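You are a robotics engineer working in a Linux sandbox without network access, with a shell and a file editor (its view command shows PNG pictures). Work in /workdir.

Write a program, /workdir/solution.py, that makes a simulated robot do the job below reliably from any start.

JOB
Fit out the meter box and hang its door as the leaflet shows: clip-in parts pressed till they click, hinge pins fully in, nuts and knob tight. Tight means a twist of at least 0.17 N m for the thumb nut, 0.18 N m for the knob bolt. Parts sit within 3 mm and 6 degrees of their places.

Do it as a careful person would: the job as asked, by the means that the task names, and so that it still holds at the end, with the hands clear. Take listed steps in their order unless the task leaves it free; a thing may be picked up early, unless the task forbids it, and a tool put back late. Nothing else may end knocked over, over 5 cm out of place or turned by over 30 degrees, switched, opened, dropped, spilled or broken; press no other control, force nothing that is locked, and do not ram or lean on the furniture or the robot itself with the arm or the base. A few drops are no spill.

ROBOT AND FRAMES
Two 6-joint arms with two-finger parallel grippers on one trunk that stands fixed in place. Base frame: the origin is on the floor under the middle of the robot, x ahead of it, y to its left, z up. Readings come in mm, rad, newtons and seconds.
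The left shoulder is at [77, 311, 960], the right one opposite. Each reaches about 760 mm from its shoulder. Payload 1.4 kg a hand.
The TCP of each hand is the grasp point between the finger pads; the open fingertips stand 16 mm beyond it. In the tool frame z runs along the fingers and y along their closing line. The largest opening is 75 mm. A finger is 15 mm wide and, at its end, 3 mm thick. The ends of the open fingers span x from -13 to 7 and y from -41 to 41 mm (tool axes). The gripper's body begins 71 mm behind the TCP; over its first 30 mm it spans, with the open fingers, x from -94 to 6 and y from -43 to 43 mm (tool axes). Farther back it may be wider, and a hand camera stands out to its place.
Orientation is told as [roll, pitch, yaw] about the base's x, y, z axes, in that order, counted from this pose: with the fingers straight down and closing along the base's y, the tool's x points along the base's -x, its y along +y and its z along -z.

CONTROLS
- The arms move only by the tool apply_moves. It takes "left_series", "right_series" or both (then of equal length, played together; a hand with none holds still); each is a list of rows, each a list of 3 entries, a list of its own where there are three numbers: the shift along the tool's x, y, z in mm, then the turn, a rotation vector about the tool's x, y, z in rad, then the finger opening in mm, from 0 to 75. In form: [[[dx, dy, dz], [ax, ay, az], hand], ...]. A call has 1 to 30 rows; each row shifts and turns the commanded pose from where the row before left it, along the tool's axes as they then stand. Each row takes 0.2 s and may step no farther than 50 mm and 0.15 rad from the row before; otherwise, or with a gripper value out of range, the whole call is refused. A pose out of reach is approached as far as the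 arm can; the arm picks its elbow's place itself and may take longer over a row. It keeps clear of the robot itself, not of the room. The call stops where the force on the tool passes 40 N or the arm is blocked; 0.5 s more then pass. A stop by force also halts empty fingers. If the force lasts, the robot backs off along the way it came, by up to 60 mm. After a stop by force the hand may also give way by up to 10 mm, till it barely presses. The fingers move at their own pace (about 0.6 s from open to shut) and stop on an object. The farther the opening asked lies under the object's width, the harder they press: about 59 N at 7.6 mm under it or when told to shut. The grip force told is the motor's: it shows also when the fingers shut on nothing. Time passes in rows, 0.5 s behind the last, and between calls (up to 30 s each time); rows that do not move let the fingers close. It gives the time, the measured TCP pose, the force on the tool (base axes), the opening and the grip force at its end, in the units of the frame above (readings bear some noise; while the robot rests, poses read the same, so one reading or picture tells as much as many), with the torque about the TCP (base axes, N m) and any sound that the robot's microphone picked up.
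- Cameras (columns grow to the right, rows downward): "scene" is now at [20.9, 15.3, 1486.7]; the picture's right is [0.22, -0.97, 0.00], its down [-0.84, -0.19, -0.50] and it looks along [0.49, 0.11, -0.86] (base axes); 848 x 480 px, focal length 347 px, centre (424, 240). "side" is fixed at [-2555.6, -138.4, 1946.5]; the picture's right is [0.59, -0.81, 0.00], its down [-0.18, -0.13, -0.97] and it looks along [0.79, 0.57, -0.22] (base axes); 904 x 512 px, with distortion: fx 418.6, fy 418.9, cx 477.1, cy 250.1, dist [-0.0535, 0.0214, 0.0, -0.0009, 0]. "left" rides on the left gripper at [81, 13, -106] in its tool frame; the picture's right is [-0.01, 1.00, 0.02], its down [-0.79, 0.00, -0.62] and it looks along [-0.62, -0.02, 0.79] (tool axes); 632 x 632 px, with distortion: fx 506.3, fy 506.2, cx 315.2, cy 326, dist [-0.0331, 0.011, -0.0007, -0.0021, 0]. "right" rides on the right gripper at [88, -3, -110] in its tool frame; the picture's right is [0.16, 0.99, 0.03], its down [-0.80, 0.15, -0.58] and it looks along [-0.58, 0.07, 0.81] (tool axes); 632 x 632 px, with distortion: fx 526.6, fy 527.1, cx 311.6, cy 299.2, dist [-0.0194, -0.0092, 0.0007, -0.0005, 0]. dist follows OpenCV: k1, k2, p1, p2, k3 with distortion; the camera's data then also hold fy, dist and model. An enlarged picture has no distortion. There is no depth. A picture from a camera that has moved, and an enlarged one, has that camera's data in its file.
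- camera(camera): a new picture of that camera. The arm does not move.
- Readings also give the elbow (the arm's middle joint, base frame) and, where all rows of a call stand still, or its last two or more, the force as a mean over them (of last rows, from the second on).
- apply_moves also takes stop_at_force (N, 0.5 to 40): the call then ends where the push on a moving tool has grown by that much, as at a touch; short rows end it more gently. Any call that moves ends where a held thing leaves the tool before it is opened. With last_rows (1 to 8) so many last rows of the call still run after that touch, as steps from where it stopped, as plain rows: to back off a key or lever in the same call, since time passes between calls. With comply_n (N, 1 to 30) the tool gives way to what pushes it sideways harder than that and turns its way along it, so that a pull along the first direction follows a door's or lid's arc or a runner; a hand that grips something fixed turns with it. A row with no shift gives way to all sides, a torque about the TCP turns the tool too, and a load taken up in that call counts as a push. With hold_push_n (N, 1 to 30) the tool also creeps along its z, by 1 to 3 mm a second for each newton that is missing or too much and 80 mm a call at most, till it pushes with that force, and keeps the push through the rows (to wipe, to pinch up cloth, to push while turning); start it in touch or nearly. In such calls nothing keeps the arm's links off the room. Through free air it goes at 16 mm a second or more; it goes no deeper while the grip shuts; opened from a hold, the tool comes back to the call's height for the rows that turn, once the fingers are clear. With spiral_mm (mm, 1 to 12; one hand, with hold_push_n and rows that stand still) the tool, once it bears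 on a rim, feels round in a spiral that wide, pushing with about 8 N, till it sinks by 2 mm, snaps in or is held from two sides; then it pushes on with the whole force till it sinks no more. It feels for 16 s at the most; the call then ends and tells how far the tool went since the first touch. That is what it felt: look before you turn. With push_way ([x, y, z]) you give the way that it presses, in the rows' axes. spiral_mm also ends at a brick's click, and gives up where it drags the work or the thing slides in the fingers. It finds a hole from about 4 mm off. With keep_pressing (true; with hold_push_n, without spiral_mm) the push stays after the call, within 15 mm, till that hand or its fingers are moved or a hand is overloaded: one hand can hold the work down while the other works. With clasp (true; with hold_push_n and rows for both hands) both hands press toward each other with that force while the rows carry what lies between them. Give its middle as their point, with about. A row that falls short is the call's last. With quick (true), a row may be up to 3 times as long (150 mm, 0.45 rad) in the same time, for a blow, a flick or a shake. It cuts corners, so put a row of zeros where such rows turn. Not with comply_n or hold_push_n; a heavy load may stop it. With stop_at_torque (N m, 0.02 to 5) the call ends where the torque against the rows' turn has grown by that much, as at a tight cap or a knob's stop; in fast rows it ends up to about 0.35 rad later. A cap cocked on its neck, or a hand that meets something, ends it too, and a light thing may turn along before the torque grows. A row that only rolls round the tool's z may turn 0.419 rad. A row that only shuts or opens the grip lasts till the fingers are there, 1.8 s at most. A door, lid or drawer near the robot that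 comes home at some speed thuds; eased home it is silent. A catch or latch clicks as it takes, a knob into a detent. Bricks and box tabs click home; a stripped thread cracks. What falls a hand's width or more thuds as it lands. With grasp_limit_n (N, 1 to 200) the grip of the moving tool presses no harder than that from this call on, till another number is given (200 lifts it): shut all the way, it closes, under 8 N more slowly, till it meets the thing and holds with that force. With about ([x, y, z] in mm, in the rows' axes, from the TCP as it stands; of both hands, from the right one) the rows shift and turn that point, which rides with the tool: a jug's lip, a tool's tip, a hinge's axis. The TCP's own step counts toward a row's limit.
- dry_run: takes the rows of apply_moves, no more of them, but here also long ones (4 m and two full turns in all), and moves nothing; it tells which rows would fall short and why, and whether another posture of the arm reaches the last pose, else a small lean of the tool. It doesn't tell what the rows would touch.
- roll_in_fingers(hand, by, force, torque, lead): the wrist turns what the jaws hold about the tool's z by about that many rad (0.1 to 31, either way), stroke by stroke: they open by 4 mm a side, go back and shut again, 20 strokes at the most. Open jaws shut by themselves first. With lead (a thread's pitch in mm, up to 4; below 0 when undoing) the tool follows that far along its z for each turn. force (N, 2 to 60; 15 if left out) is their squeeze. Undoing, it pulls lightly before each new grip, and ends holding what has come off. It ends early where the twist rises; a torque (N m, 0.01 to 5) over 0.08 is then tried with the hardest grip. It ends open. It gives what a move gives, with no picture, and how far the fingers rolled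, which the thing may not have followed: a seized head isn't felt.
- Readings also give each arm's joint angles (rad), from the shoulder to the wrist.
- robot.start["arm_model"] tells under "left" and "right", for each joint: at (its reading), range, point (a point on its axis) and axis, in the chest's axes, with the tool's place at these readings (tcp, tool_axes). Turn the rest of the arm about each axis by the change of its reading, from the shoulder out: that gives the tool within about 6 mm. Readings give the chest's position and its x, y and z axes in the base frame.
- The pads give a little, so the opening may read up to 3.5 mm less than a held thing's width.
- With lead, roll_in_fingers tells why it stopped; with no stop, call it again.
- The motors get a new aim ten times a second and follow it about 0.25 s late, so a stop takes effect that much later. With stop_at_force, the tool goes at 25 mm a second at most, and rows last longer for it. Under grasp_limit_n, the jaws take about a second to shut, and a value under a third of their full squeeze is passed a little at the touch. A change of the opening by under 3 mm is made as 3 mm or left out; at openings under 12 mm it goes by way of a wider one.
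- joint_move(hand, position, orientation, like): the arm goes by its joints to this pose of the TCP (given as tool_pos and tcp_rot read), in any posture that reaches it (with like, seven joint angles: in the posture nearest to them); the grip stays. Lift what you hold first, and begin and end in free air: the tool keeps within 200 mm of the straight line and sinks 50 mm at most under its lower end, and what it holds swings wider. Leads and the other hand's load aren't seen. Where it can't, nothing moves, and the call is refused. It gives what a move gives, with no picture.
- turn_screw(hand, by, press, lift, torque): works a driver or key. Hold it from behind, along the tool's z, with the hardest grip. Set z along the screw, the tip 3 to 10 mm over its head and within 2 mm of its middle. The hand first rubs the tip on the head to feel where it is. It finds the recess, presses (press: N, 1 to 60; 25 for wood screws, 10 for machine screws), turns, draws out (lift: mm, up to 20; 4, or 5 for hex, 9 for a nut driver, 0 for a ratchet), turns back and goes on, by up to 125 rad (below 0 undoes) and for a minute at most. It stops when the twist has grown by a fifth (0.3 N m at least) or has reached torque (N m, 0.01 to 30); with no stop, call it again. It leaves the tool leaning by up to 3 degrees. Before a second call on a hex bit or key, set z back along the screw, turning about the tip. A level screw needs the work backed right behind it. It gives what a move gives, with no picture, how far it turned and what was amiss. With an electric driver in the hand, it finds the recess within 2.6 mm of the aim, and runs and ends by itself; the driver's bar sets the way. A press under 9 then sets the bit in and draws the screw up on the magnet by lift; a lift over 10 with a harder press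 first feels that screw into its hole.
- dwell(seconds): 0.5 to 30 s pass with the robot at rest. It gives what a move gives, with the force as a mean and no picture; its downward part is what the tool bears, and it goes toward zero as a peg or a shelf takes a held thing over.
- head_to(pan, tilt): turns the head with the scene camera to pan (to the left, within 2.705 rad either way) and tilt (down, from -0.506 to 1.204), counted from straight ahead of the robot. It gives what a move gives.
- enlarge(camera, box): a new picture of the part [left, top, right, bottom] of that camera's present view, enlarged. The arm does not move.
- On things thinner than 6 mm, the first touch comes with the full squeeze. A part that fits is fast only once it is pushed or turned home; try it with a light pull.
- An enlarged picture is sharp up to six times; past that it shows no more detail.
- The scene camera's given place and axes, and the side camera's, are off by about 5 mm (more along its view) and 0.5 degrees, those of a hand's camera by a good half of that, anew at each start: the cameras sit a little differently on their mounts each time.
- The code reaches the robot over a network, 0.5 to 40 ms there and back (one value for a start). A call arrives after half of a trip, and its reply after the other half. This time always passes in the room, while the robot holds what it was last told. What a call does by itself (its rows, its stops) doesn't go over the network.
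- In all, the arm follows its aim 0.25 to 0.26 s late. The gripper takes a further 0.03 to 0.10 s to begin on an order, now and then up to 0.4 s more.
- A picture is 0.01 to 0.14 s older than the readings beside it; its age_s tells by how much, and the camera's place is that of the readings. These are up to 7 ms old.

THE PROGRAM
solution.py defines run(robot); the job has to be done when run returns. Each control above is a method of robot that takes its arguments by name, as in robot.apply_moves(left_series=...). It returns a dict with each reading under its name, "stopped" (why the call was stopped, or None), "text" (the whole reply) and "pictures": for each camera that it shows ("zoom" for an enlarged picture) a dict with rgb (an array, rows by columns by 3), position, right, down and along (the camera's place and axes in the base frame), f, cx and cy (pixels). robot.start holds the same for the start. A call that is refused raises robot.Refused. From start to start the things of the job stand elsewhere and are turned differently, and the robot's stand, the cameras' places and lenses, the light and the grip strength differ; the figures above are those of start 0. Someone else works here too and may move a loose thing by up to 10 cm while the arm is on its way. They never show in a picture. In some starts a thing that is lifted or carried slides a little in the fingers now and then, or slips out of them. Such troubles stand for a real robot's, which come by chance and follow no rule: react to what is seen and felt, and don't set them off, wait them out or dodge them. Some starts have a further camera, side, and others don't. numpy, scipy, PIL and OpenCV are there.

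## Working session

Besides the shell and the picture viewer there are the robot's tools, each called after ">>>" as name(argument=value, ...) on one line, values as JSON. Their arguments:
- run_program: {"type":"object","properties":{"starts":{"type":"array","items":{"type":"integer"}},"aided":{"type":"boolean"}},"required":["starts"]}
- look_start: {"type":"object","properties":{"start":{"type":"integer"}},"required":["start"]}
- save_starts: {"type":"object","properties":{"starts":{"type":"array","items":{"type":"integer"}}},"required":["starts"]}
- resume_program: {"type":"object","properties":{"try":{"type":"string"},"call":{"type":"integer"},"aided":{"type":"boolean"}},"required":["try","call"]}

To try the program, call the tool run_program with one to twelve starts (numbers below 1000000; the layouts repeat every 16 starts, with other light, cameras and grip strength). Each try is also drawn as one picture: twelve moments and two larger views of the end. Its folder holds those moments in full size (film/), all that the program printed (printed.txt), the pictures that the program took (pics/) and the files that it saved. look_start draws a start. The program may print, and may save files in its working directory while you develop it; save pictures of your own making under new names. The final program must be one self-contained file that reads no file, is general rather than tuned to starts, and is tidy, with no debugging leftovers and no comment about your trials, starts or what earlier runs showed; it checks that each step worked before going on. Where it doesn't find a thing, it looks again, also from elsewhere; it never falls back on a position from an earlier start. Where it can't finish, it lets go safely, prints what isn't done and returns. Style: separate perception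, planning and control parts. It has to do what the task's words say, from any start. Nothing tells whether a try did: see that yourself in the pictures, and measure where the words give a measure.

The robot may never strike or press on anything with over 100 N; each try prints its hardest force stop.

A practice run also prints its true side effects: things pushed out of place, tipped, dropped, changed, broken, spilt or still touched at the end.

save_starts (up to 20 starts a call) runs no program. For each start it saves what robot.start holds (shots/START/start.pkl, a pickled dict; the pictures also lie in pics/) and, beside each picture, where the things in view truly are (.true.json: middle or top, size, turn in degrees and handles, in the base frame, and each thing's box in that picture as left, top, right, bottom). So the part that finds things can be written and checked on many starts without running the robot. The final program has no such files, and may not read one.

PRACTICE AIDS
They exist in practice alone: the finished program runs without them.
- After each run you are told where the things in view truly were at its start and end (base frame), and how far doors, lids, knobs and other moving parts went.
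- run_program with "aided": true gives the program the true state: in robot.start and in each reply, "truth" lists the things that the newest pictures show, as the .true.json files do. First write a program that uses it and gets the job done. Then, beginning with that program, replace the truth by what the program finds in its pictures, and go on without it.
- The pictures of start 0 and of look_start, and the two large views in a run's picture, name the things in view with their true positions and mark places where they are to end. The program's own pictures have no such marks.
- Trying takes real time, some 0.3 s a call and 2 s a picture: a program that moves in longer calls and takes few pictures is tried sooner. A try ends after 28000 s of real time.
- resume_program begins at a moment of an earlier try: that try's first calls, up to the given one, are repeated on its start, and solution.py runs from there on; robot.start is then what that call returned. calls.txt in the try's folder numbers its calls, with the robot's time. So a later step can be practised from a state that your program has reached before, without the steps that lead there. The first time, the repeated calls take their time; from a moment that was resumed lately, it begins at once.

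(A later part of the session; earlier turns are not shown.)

```bash
cd /workdir && cat src/g_planning.py; cat exp/dev3.py exp/chaos.py
```

```text
# ======================================================================================
# Planning: grasps, places to set a part down between grasps, and ways through the air.
# ======================================================================================

HOVER, STROKE_STEP, STROKE_PLAY = 28.0, 7.5 * DEG, 12.0
PARKED = {hand: AS_READ[hand].forward((pan, -0.55, 1.85, 1.4, 0, 0)) for hand, pan in zip(HANDS, (0.6, -0.15))}
WORKING_DISTANCE, LONGEST_PULL = 470.0, 150.0
WALL_GRIPS, WALL_CONTACT = (-98, 98), {True: (FINGER_FRONT, 0, -18), False: (-6, 0, FINGERTIP)}
HIDING_PLACES = (-300, -70, 0), (-70, -70, 0), (-80, 125, 0), (80, 125, 0), (70, -70, 0), (300, -70, 0)
Grasp = collections.namedtuple("Grasp", "hand tool width")
Transfer = collections.namedtuple("Transfer", "grasp place final")


def touches(body, tool, balls, shifts):
    """For each shift of the tool, whether the balls that ride on it touch a body."""
    return (body.distance(apply(tool, balls[:, :3]) + np.asarray(shifts)[:, None]) <= balls[:, 3]).any(1)


@functools.lru_cache(maxsize=None)
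def grasp_table(kind, scale):
    """All sound grasps on a kind: the tool's poses in the part's frame, the widths and how poorly each holds.

    The same list is repeated for each turn that leaves the part alike.
    """
    body, rows, folds = Body(kind.shape, np.eye(4), scale), [], len(kind.alike)
    grid = np.array(list(itertools.product(np.linspace(-0.45, 0.45, 10), repeat=2)))
    for hold in kind.holds:
        along, height, width, middle = cross(hold.across, hold.up), hold.height, hold.width * scale, hold.middle * scale
        face = middle + grid @ np.array([along * min(hold.length, 30), hold.up * height]) * scale
        balls, angles = gripper_balls(round(width + 2)), np.arange(0, 360 / (folds if hold.across is Z else 1), 7.5) * DEG
        ways_round = (1,) if folds > 1 and hold.up is Z else (1, -1)
        for angle, way, depth in itertools.product(angles, ways_round, (0, 2, 4, 6.5, 10)):
            rotation = frame(way * hold.across, math.sin(angle) * along - math.cos(angle) * hold.up)
            tool = pose(middle - rotation @ (0, 0, FINGERTIP - depth), rotation)
            x, _, z = apply(inverse(tool), face).T
            on_pad = (z < FINGERTIP) & (z > -5) & (x < FINGER_FRONT) & (x > -6 - 0.5 * (FINGERTIP - z))
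            area = on_pad.mean() * min(hold.length, 30) * height
            if area > 25 and not touches(body, tool, balls, [0 * Z])[0]:
                cramped = sum(touches(body, tool, balls, miss * np.array([X, -X, Z]) @ rotation.T).any() for miss in (1.5, 3))
                scant = ramp(area, min(0.95 * hold.length * height, 150), 25)
                rows.append((tool, width, 2.5 * (cramped + scant) + 2 * (hold.across is Z)))
    tools, widths, flaws = map(np.array, zip(*rows))
    return (kind.alike[:, None] @ tools).reshape(-1, 4, 4), *np.tile([widths, flaws], len(kind.alike))


def lifted(tools, height, axis=Z):
    tools = np.array(tools)
    tools[..., :3, 3] += height * axis
    return tools


def way_out(tool):
    """The steepest way up that runs along the fingers' pads."""
    return unit(Z - tool[2, 1] * tool[:3, 1])


def pressing_pose(body, tool, opening):
    """From a grasp on a body, the pose in which the fingertips stand on its top, and the point where they do."""
    axis = body.pose[:3, 2]
    edge = np.clip(-60 * axis @ tool[:3, 0], -FINGER_FRONT, FINGER_FRONT), 0, FINGERTIP
    along = unit(cross(tool[:3, 1], axis))
    tool = shifted(tool, along * ((body.pose[:3, 3] - apply(tool, edge)) @ along))
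    shifts = np.arange(45, -1, -0.25)[:, None] * axis
    tool = shifted(tool, shifts[touches(body, tool, gripper_balls(round(opening)), shifts).argmax()])
    return tool, apply(tool, edge)


def room_within(home, points):
    """How far points keep from the leaflet behind the box, the wall at the bench's end, the robot's deck and its trunk."""
    x, y, z = np.moveaxis(home.local(points), -1, 0)
    room = np.minimum(np.maximum(BOARD_Y[1] + 12 + 0.2 * z - y, np.abs(x) - 300), 610 - x)
    x, y, z = np.moveaxis(points, -1, 0)
    return np.minimum.reduce([room, np.maximum(x - 175, z - 860), np.hypot(x - 60, np.maximum(np.abs(y) - 300, 0)) - 60])


class Space:
    """The room that the hands have: over the relief and within the bounds."""

    MARGINS = (0, 1, 2, 3, 4, 6, 8, 11, 15, 19, 24, 30, 38, 48)

    def __init__(self, relief, home, chains):
        self.relief, self.home, self.chains = relief, home, chains

    def balls(self, hand, opening, load=None):
        balls = gripper_balls(round(opening), self.chains[hand].camera).copy()
        balls[:, 3] += 0.015 * np.linalg.norm(balls[:, ::2] - (0, FINGERTIP), axis=1)
        if load is None:
            return balls
        points = load.world(load.shape.points[thin_out(len(load.shape.points), 200)])
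        return np.vstack([balls, np.column_stack([points, np.zeros(len(points))])])

    def clearance(self, tools, balls, steps=(-2, 0, 1, 2, 3, 5)):
        """For each tool pose, how far the balls keep from the relief (up to the last step), and from the bounds."""
        points = (balls[:, :3] @ np.swapaxes(tools[:, :3, :3], 1, 2) + tools[:, None, :3, 3]).astype(np.float32)
        cells, free = self.relief.cells(points), np.full(points.shape[:2], -999.0, np.float32)
        over = points[..., 2] - balls[:, 3].astype(np.float32) - np.float32(self.relief.bench)
        for step in steps:
            margins = np.abs(np.subtract.outer(balls[:, 3] + step, self.MARGINS)).argmin(1)
            for number in np.unique(margins):
                some = np.flatnonzero(margins == number)
                heights = self.relief.grown(self.MARGINS[number]).ravel()[cells[:, some]]
                free[:, some] = np.maximum(free[:, some], np.minimum(over[:, some] - heights / np.float32(10), step))
        return np.column_stack([free.min(1), (room_within(self.home, points) - balls[:, 3]).min(1)])

    def blindness(self, hand, tools, target, rod=0 * Z):
        """For each tool pose, from 0 to 1, how badly the hand's camera sees a point, or a rod's length there."""
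        to_eyes = tools[:, :3, :3] @ self.chains[hand].camera + tools[:, :3, 3] - target
        rays = target + np.linspace(0.08, 0.9, 50)[:, None, None] * to_eyes
        hidden = ramp((self.relief.height(rays, 1) - rays[..., 2]).max(0), -2, 4)
        grazing, end_on = ramp(unit(to_eyes)[:, 2], 0.45, 0.1), ramp(np.abs(unit(to_eyes) @ rod), 0.7, 1.0)
        return np.maximum.reduce([hidden, grazing, end_on])

    def route(self, hand, start, goal, opening, load=None):
        """Joint waypoints from one posture to another, by the lowest way that keeps clear."""
        chain, balls, steps = self.chains[hand], self.balls(hand, opening, load), (0, 3, 6, 12)
        ends = np.array([chain.forward(start), chain.forward(goal)])
        at_ends = self.clearance(ends, balls, steps)
        best, least = None, math.inf
        for between in detours(chain, ends):
            corners = [start, *between, goal]
            path = np.vstack([np.linspace(a, b, 2 + int(sweep(b - a) / 14)) for a, b in zip(corners, corners[1:])])
            tools, deck_room = chain.forward(path), chain.deck_room(path)
            away = np.linalg.norm(tools[:, None, :3, 3] - ends[:, :3, 3], axis=2)
            needed = np.minimum((at_ends - 2.5 + 0.15 * np.maximum(away - 60, 0)[..., None]).min(1), 11)
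            lack = max((needed - self.clearance(tools, balls, steps)).max(), min(*deck_room[[0, -1]], 16) - 2 - deck_room.min())
            if lack < least:
                best, least = corners, lack
            if lack <= 0:
                break
        return best if least < 8 else None

    def pose_costs(self, hand, joints, tools, opening):
        """For each tool pose, a cost: the way from a posture, and more if it is hard to reach, leans or is cramped."""
        postures, margins = self.chains[hand].solve(tools)
        costs = np.array([sweep(posture - joints) for posture in postures]) + 2e4 * np.maximum(0.16 - margins, 0)
        costs += 1e3 * ramp(tools[:, 2, 2], -0.5, 0)
        free, some = np.full(len(tools), -np.inf), np.argsort(costs)[:200]
        free[some] = self.clearance(tools[some], self.balls(hand, opening)).min(1)
        return costs + 400 * np.maximum(2 - free, 0)

    def roomy_opening(self, hand, tool, width):
        """A wide opening for a grasp that still leaves the fingers room, and that room."""
        openings = [min(width + spare, 75) for spare in (5, 7, 9, 12, 16)]
        rooms = [self.clearance(tool[None], self.balls(hand, opening)).min() for opening in openings]
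        return max(zip(openings, rooms), key=lambda pair: 0.3 * pair[0] + min(3 * pair[1], pair[1], 4.0))


def detours(chain, ends):
    """Postures to pass through between two tool poses: none, then ever higher ones, and nearer to the robot."""
    yield []
    for rise, back in sorted(itertools.product((0, 20, 45, 75, 110, 150), (0, 50, 110)), key=sum):
        height = ends[:, 2, 3].max() + rise
        ups = [chain.reach_for(lifted(end, (height - end[2, 3]) * share)) for end in ends for share in (0.5, 1)]
        backs = [chain.reach_for(shifted(chain.forward(up), -back * X)) for up in ups[1::2] if back]
        yield [ups[0], ups[1], *backs, ups[3], ups[2]]


class Planner:
    """Finds the cheapest chain of picks and puts that takes a part from where it lies to one of some places."""

    PICK_COST = 4.0

    def __init__(self, kind, scale, space, failed=()):
        self.tools, self.widths, flaws = grasp_table(kind, scale)
        self.space, self.middle, self.folds = space, kind.shape.middle * scale, len(kind.alike)
        self.slender = kind is PIN
        self.flaws = flaws + np.random.default_rng(len(failed)).uniform(0, len(failed), (2, len(flaws)))
        for grasp in failed:
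            unlike = (((self.tools[:, 2] - grasp.tool[2]) / [0.3, 0.3, 0.3, 4]) ** 2).sum(1)
            self.flaws[HANDS.index(grasp.hand)] += 2 * np.exp(-unlike) * (self.widths == grasp.width)

    def _reach_costs(self, place, approach):
        """For each hand and grasp, the cost of the postures at a place and at the start of the approach to it."""
        tools = place @ self.tools
        costs = np.full((2, len(tools)), np.inf)
        some = np.flatnonzero(tools[:, 2, 2] < -0.1)
        lean = np.arccos(-tools[some, 2, 2].clip(-1, 1))
        lean = lean ** 2 + 3 * ramp(lean, 0.95, 1.45)
        for number, hand in enumerate(HANDS):
            if norm(place[:2, 3] - ARM_BASE[hand][:2]) < 820:
                there, before = self.space.chains[hand].solve([tools[some], lifted(tools[some], 1, approach)])[1]
                margin = np.minimum(there, before + 0.02)
                costs[number, some] = np.where(margin > 0.09, 2 * ramp(margin, 0.25, 0.09) + lean, np.inf)
        return costs

    def _crowding_costs(self, place, costs, spare):
        """Adds the costs of coming close to things, with the fingers opened by `spare`, and of a poor view."""
        for (number, hand), width in itertools.product(enumerate(HANDS), np.unique(self.widths)):
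            some = np.flatnonzero(np.isfinite(costs[number]) & (self.widths == width))
            balls = self.space.balls(hand, min(width + spare, 75))
            if len(some):
                costs[number, some], before = np.inf, costs[number].copy()
                some = some[self.space.clearance(place @ self.tools[some], balls[::-5], (0,)).min(1) >= 0]
                free = self.space.clearance(place @ self.tools[some], balls).min(1)
                blind = self.space.blindness(hand, lifted(place @ self.tools[some], 15), apply(place, self.middle) + 5 * Z,
                                             self.slender * place[:3, 2])
                costs[number, some] = before[some] + np.where(free > 0, 4 * ramp(free, 4.5, 0) ** 2, np.inf) + 6 * blind
        return costs

    def first_transfer(self, start, goals, stops, approach):
        """The first pick and put of the best chain, or None.

        `stops` are places where the part may be set down; the goals are come at from a shift of `approach`.
        """
        places, approaches = [start, *goals, *stops], [HOVER * Z] + [approach] * len(goals) + [HOVER * Z] * len(stops)
        costs = np.array([self._reach_costs(*pair) for pair in zip(places, approaches)]) + self.flaws / 2
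        tilts = np.abs((np.array(places)[:, None, 2, :3] * self.tools[:, :3, 1]).sum(-1))
        costs[0] += np.where(tilts[0] < 0.65, 6 * tilts[0] ** 2, np.inf)
        costs[1 + len(goals):] += np.where(tilts[1 + len(goals):, None] < 0.1, 0, np.inf)
        by_turn, checked = costs.reshape(len(places), 2, self.folds, -1), set()
        while True:
            chain = self._cheapest_chain(by_turn.min(2).reshape(len(places), -1), len(goals))
            if not chain:
                return None
            fresh = {0, *(place for _, place in chain)} - checked
            if not fresh:
                number, index = divmod(chain[0][0], by_turn.shape[3])
                pick, put = self.tools[index::by_turn.shape[3]][by_turn[[0, chain[0][1]], number, :, index].argmin(1)]
                grasp = Grasp(HANDS[number], pick, self.widths[index])
                return Transfer(grasp, places[chain[0][1]] @ put @ inverse(pick), len(chain) == 1)
            for place in fresh:
                self._crowding_costs(places[place], costs[place], 5 if 0 < place <= len(goals) else 7)
            checked |= fresh

    def _cheapest_chain(self, costs, goal_count):
        """Pairs of grasp and place that lead from place 0 to a goal."""
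        to_go = np.full(len(costs), np.inf)
        to_go[1:1 + goal_count] = 0
        stages = []
        for _ in range(4):
            onward = costs + to_go[:, None]
            totals = costs + onward.min(0) + self.PICK_COST
            to_go = totals.min(1)
            stages.append((to_go[0], totals.argmin(1), onward))
            to_go[0] = np.inf
            if min(stage[0] for stage in stages) < to_go.min() + self.PICK_COST:
                break
        length = int(np.argmin([stage[0] for stage in stages]))
        chain, place = [], 0
        for _, grasps, onward in stages[length::-1] if np.isfinite(stages[length][0]) else []:
            chain.append((grasps[place], int(onward[:, grasps[place]].argmin())))
            place = chain[-1][1]
        return chain


def turning_stroke(kind, scale, place, space):
    """The best hand, and its tool's poses through one clockwise stroke, to turn a part about its upright axis."""
    tools, widths, flaws = grasp_table(kind, scale)
    some = (tools[:, 0, 1] > 0.999) & (tools[:, 2, 2] < -0.6) & (flaws < flaws.min() + 1.2)
    count = round(2 * math.pi / STROKE_STEP)
    turns = place @ np.array([pose(rotation=rot(-Z * k * STROKE_STEP)) for k in range(count)])
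    best, most = None, -math.inf
    for hand, (tool, flaw) in itertools.product(HANDS, zip(tools[some], flaws[some])):
        poses = turns @ tool
        good = space.chains[hand].solve([poses, lifted(poses, 15)])[1].min(0) > 0.13
        if good.sum() > 4:
            good[good] = space.clearance(poses[good], space.balls(hand, widths[0] + STROKE_PLAY)).min(1) > 0.9
            lengths = [min(np.argmin(np.append(np.roll(good, -first), False)), 25) for first in range(count)]
            first = int(np.argmax(lengths))
            merit = math.log(lengths[first] + 1) - 0.7 * flaw - 2.0 * math.acos(max(-tool[2, 2], 0) - 1e-9)
            if lengths[first] > 4 and merit > most:
                best, most = (hand, np.roll(poses, -first, 0)[:lengths[first]], widths[0]), merit
    return best


def next_aim(tries, sight):
    """Where to aim across a seat, given pairs of an earlier aim and the spot where the part then came to a stop.

    The seat is sought near its middle, farther along the line of sight, and away from the spots tried in vain.
    """
    if not tries:
        return np.zeros(3)
    aims, stops = np.swapaxes(tries, 0, 1)
    spots = np.array(list(itertools.product(*[np.linspace(-4, 4, 33)] * 2, [0])))
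    spread_out = np.sum(spots @ np.linalg.inv(1.2 * np.eye(3) + 4 * np.outer(sight, sight)) * spots, 1)
    untried = np.prod(1 - 0.7 * np.exp(-np.sum((spots[:, None] - stops) ** 2, 2) / 1.2), 1)
    return spots[np.argmax(np.exp(-spread_out / 2) * untried)] - (stops - aims).clip(-3, 3).sum(0) / (len(aims) + 2)


def resting_places(kind, box, relief, near, stands=None):
    """Ways to set a part down on free spots of the board: before each arm, between them and near a point."""
    top = box.world((0, 0, BOARD_TOP))[2]
    flat = np.abs(relief.bench + relief.grown(0) / 10 - top) < 1
    room = cv2.distanceTransform(flat.astype(np.uint8), cv2.DIST_L2, 3)[::4, ::4]
    spots = np.moveaxis(np.indices(room.shape), 0, -1) * 4 + relief.CORNER
    radius = kind.shape.radius * box.scale
    places = []
    for wish in ((450, 250), (400, 110), (340, 0), (400, -110), (450, -250), near[:2]):
        cost = np.linalg.norm(spots - wish, axis=2) - 6 * np.minimum(room, radius + 30) + 1e4 * (room < radius + 4)
        best = np.unravel_index(cost.argmin(), cost.shape)
        if cost[best] > 5e3 or any(norm(place[:2, 3] - spots[best]) < 40 for place in places):
            continue
        for rest, yaw in itertools.product(stands or kind.stands, np.arange(0, 360, 30)):
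            if abs(rest[2, 2]) > 0.9 and yaw * len(kind.alike) >= 360:
                continue
            body = Body(kind.shape, pose(rotation=rot(Z * yaw * DEG) @ rest), box.scale)
            places.append(shifted(body.pose, np.append(spots[best] - body.middle[:2], top - body.corners[:, 2].min())))
    return places


def wide_resting_places(kind, box, home, relief):
    """Ways to lay the fuse board or the door down so that it lies firm: on the board, or across the box's rim."""
    corners = kind.shape.pieces[0].corners[:4] * box.scale
    outline = np.vstack([np.linspace(a, b, int(norm(b - a) / 3)) for a, b in zip(corners, np.roll(corners, -1, 0))])
    inside = np.vstack([outline[::4] * share for share in np.linspace(0.1, 1, 10)])
    sole = outline.clip(corners[0] + (9, 9, 0), corners[2] - (9, 9, 0))
    spots = np.array(list(itertools.product(range(350, 651, 30), range(-450, 541, 30), [0])))
    places = []
    for yaw, level in itertools.product(np.arange(0, 180, 15) * DEG + yaw_of(box.pose), (BOARD_TOP, RIM)):
        turn, height = rot(Z * yaw), box.world((0, 0, level))[2]
        tops = relief.height(spots[:, None] + inside @ turn.T, 8).max(1)
        for spot in spots[np.abs(tops - height) < 1]:
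            feet = spot + sole @ turn.T
            feet = feet[relief.height(feet, 1) > height - 1, :2].astype(np.float32)
            if len(feet) > 2 and cv2.pointPolygonTest(cv2.convexHull(feet), spot[:2].tolist(), True) > 22:
                if room_within(home, spot + outline @ turn.T + height * Z).min() > 5:
                    places += [pose(spot + height * Z, turn @ rot(Z * half)) for half in (0, math.pi)]
    return places


def wall_pose(chain, box, x, pulling):
    """A pose in which the shut fingers hook behind the box's front wall, or else point at its face."""
    spot = box.world((x, -100.4, RIM) if pulling else (x, -102, 30))
    outward = unit(chain.outward(spot) + (0 if pulling else 2) * box.pose[:3, 1])
    angles = np.array(list(itertools.product(np.arange(0.1, 0.9, 0.03), [0]) if pulling
                           else itertools.product(np.arange(0.66, 1.1, 0.03), np.arange(0, 0.9, 0.1))))
    turns = [rot(math.copysign(slant, x) * Z) @ frame(-box.pose[:3, 0], math.sin(lean) * outward - math.cos(lean) * Z)
             for lean, slant in angles]
    tools = [pose(spot - turn @ WALL_CONTACT[pulling], turn) for turn in turns]
    margins = chain.solve([tools, lifted(tools, 20)])[1].min(0)
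    return tools[np.argmax(np.minimum(margins, 0.14) - 0.01 * np.abs(angles - (0 if pulling else 0.9, 0)).sum(1))]


def viewing_poses(mount, box, spot, distance):
    """Many tool poses from which a hand's camera looks at a spot from about a distance, and from a safe height."""
    random, tools = np.random.default_rng(0), []
    for _ in range(2500):
        rotation = rot(Z * random.uniform(-1.9, 1.9)) @ rot(np.append(random.uniform(-0.6, 0.6, 2), 0)) @ TOOL_DOWN
        sight = apply(mount, distance * random.uniform((-0.1, -0.1, 0.8), (0.1, 0.1, 1.2)) - 35 * Y)
        tools.append(pose(spot - rotation @ sight, rotation))
    return np.array([tool for tool in tools if tool[2, 3] > box.world((0, 0, RIM))[2] + 0.5 * distance - 85])


def unlike_postures(chain, tools, count):
    """Of the tool poses that are well within reach, up to so many postures that are as unlike as can be."""
    joints, margins = chain.solve(tools.reshape(-1, 4, 4))
    joints, chosen = joints[margins > 0.22], []
    for _ in range(min(count, len(joints))):
        distances = np.linalg.norm((joints[:, None] - (chosen or [np.median(joints, 0)])) * [2, 2, 1, 1, 1, 0.5], axis=2)
        chosen.append(joints[distances.min(1).argmax() if chosen else distances.argmin()])
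    return chosen


import pickle, time, os, traceback
np.set_printoptions(precision=2,suppress=True,linewidth=200)
class Spy:
    def __init__(s,r): s.r=r; s.start=r.start; s.Refused=r.Refused; s.n=0; s.truth=[]; s.last=r.start; s.t0=time.time()
    def __getattr__(s,name):
        f=getattr(s.r,name)
        def g(**kw):
            s.n+=1; o=f(**kw)
            if o.get('truth'): s.truth=o['truth']; pickle.dump((s.n,s.truth),open('truth.pkl','ab'))
            if name in('camera','joint_move') and 'heard' in o['text']: log('NOTE',name,re.findall('heard.*',o['text']))
            if 'left_tool_pos' in o:
                s.last=o
                if name=='apply_moves' and note().strip(): log('NOTE',note())
            return o
        return g
SPY=[None]
def stamp(): return f'[{SPY[0].n} {SPY[0].last["clock"]:.0f}s]'
def log(*a): print(stamp(),*a,file=open('log.txt','a'))
def say(*a): print(stamp(),*a,flush=True); log(*a)
def note(): return ' | '.join(l for l in SPY[0].last['text'].split('\n') if not l.startswith(('clock','left','right','chest','head','stops so far')))
def tr(name): return [(t['centre'],t['yaw'],t['tilt']) for t in SPY[0].truth if t['name']==name]
def drawn(v,bs,name,others=(),zoom=1):
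    im=cv2.resize(v.rgb,None,fx=zoom,fy=zoom,interpolation=cv2.INTER_CUBIC)
    if bs:
        e=EdgeSet(v,bs,others,np.zeros(3),3000)
        for u in (e.pixels+.5)*zoom-.5: cv2.circle(im,tuple((u*16).astype(int)),6,(255,0,255),-1,cv2.LINE_AA,4)
    os.makedirs('dbg',exist_ok=True); cv2.imwrite(f'dbg/{SPY[0].n:04d}_{name.replace(" ","_")}.jpg',im[:,:,::-1],[1,85])
_align=align
LAST=[None]
def align(*a,**k):
    LAST[0]=_align(*a,**k); return LAST[0]
def fs(): f=LAST[0]; return f'{f.score:.2f} n{f.samples} {f.twist[:3].round(1)} {(f.twist[3:]/DEG).round(1)}'
def hook(cls,name,after=None,before=None):
    f=getattr(cls,name)
    def g(s,*a,**k):
        if before: before(s,*a,**k)
        r=f(s,*a,**k)
        if after: after(s,r,*a,**k)
        return r
    setattr(cls,name,g)
def off(arm,place,world):
    d=arm.held.pose@inverse(place); R=world.box.pose[:3,:3]; t=pose_twist(d,place[:3,3]); return f'{(t[:3]@R).round(1)} {(t[3:]@R/DEG).round(1)}'
def lean(T): return f'{math.acos(np.clip(-T[2,2],-1,1))/DEG:.0f}'
hook(World,'sight',lambda s,r,arm,view,*a,**k: log('   sight',fs()))
hook(World,'sight_part',lambda s,r,arm,view,part,*a,**k:(log('   part',part.kind.name,fs()),drawn(view,[part.body],'part_'+part.kind.name)))
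hook(World,'sight_depth',lambda s,r,view,part,*a,**k:(log('   depth',part.kind.name,r,fs()),drawn(view,[part.body],'depth_'+part.kind.name,s.bodies(part))))
def _load(s,r,arm,view,*a,**k):
    log('   load',fs(),'w',arm.width); v=copy.copy(view); v.blockers=v.blockers[:1]; drawn(v,[arm.held]+s.jig[:1]+[p.body for p in s.parts if p.fitted and p.body],'load_'+arm.part.kind.name)
hook(World,'sight_load',_load)
hook(World,'track_jig',lambda s,r,*a,**k:log('   jig',fs(),s.calibration['box']))
FD=[None]
hook(World,'finder',lambda s,r,*a:FD.__setitem__(0,r))
hook(World,'survey',lambda s,r,*a:(log('survey missing',[p.kind.name for p in s.parts if not p.body]),drawn(FD[0].view.reduced(2),[p.body for p in s.parts if p.body and not p.fitted],'survey')))
hook(Finder,'recheck',lambda s,r,kind,body,*a:r.score<kind.least_score+.25 and log('   recheck',kind.name,body.middle.round(),round(r.score,2),fs()))
hook(Finder,'find',lambda s,r,kind,*a:log('   find',kind.name,[(round(float(g.score),2),g.body.middle.round()) for g in r]))
hook(Arm,'home_in',lambda s,r,goal,*a,**k:log('   home',(s.tool-goal)[:3,3].round(1)))
ARC=[0]
hook(Arm,'arc',lambda s,r,t,a,ang,*x:ARC.__setitem__(0,ang))
hook(Arm,'follow',lambda s,r,p:(ARC[0]<0 and log(f'   twist {s.twist:.2f} by {ARC[0]/DEG:.0f}',s.width,lean(s.tool),(s.posture.lead/DEG).round(1)),ARC.__setitem__(0,0)))
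hook(Fitter,'misfit',lambda s,r,*a:log('  misfit',round(r[0],1),r[1][:2].round(1)))
hook(Arm,'glide',lambda s,r,goal,*a,**k: a and norm(a[0])>5 and log('   push',round(norm(a[0])),(s.tool-goal)[:3,3].round(1),SPY[0].last[s.hand+'_wrist_force']))
hook(Handler,'pick',lambda s,r,part,grasp,*a:say('NO ROOM',part.kind.name) if not r else log('pick',part.kind.name,grasp.hand,f'{grasp.width:.1f} reads {r.width} lean',lean(r.tool),'grip',SPY[0].last[r.hand+'_grip_force'],'tip',apply(inverse(r.load.pose),(0,0,FINGERTIP)).round(1),'plan',apply(grasp.tool,(0,0,FINGERTIP)).round(1)))
hook(Handler,'check',lambda s,r,arm,place,*a:log('  off',off(arm,place,s.world),'lean',lean(arm.tool)))
def _ti(s,t): say('TROUBLE',str(t)[:100]); log(str(t)[100:],''.join([f'{x.name}:{x.lineno} ' for x in traceback.extract_stack()[-12:-1] if x.name!='g']))
Trouble.__init__=_ti
hook(Fitter,'carry_out',lambda s,r,st:checkpoint(s,st.kind.name))
hook(Fitter,'draw_near',lambda s,r:checkpoint(s,'pulled'),lambda s:checkpoint(s,'bearings'))
hook(Fitter,'clear_up',lambda s,r:(checkpoint(s,'end'),say('home off',s.world.home.local(s.world.box.pose[:3,3])[:2].round(),round((yaw_of(s.world.box.pose)-yaw_of(s.world.home.pose))/DEG,1),f'{time.time()-SPY[0].t0:.0f}s real {time.process_time():.0f}s cpu')))
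def _loud(f):
    def g(*a):
        try: return f(*a)
        except Trouble: raise
        except Exception as e: say('CRASH',repr(e)[:100]); log(traceback.format_exc()); raise
    return g
_persist=Fitter.persist
Fitter.persist=lambda s,f,*a:_persist(s,_loud(f),*a)
Fitter.recover=_loud(Fitter.recover); Fitter.get_bearings=_loud(Fitter.get_bearings)
hook(Fitter,'recover',None,lambda s:checkpoint(s,'',True))
_run=run
def run(robot): SPY[0]=Spy(robot); _run(SPY[0])
class Pk(pickle.Pickler):
    def persistent_id(s,o):
        if isinstance(o,Spy): return 'SPY'
        if isinstance(o,(Kind,Shape,type)):
            for k,v in globals().items():
                if v is o: return k
                if isinstance(v,Kind) and v.shape is o: return k+'.shape'
class Un(pickle.Unpickler):
    def persistent_load(s,k): return SPY[0] if k=='SPY' else eval(k)
def checkpoint(h,tag='',quiet=False):
    with open(f'state{SPY[0].n}.pkl','wb') as f: Pk(f).dump(h.__dict__)
    log('SAVED' if quiet else 'CHECKPOINT',tag,f'{time.time()-SPY[0].t0:.0f}s real {time.process_time():.0f}s cpu')
def restore(robot,run,n):
    SPY[0]=Spy(robot); h=Fitter.__new__(Fitter); h.__dict__.update(Un(open(f'/workdir/runs/{run}/state{n}.pkl','rb')).load()); SPY[0].n=n; return h


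CH=dict(rng=None,left=1,p=0.4)
_drive=drive
def _fly(s,corners):
    if CH['rng'] is None: CH['rng']=np.random.default_rng(int(abs(s.robot.start['left_tool_pos'][0])*10))
    global drive
    if s.part and CH['left'] and CH['rng'].random()<CH['p'] and sweep(corners[-1]-corners[0])>60:
        def cut_drive(paths):
            path=paths[s]; rows=s.rows(path[:CH['rng'].integers(3,len(path)+1)])
            for r in rows[-2:]: r[2]=min(s.width+12,75)
            for k in range(0,len(rows),30): s.note(s.robot.apply_moves(**{s.hand+'_series':rows[k:k+30]}))
            s.set_fingers(0); CH['left']-=1
            raise Trouble(f'DROP {s.part.kind.name} from {s.held.middle.round()}')
        drive=cut_drive
    try: _Fly(s,corners)
    finally: drive=_drive
_Fly=Arm.fly; Arm.fly=_fly
Fitter.tighten=lambda *a:None
def run(robot):
    SPY[0]=Spy(robot); f=Fitter(SPY[0]); f.get_bearings(); f.persist(f.search); f.draw_near()
    for st in STEPS:
        CH['left']=1
        try: f.persist(f.carry_out,st)
        except Trouble:
            say('FAILED',st.kind.name)
            with contextlib.suppress(Trouble): f.persist(f.recover)
    f.clear_up()
```

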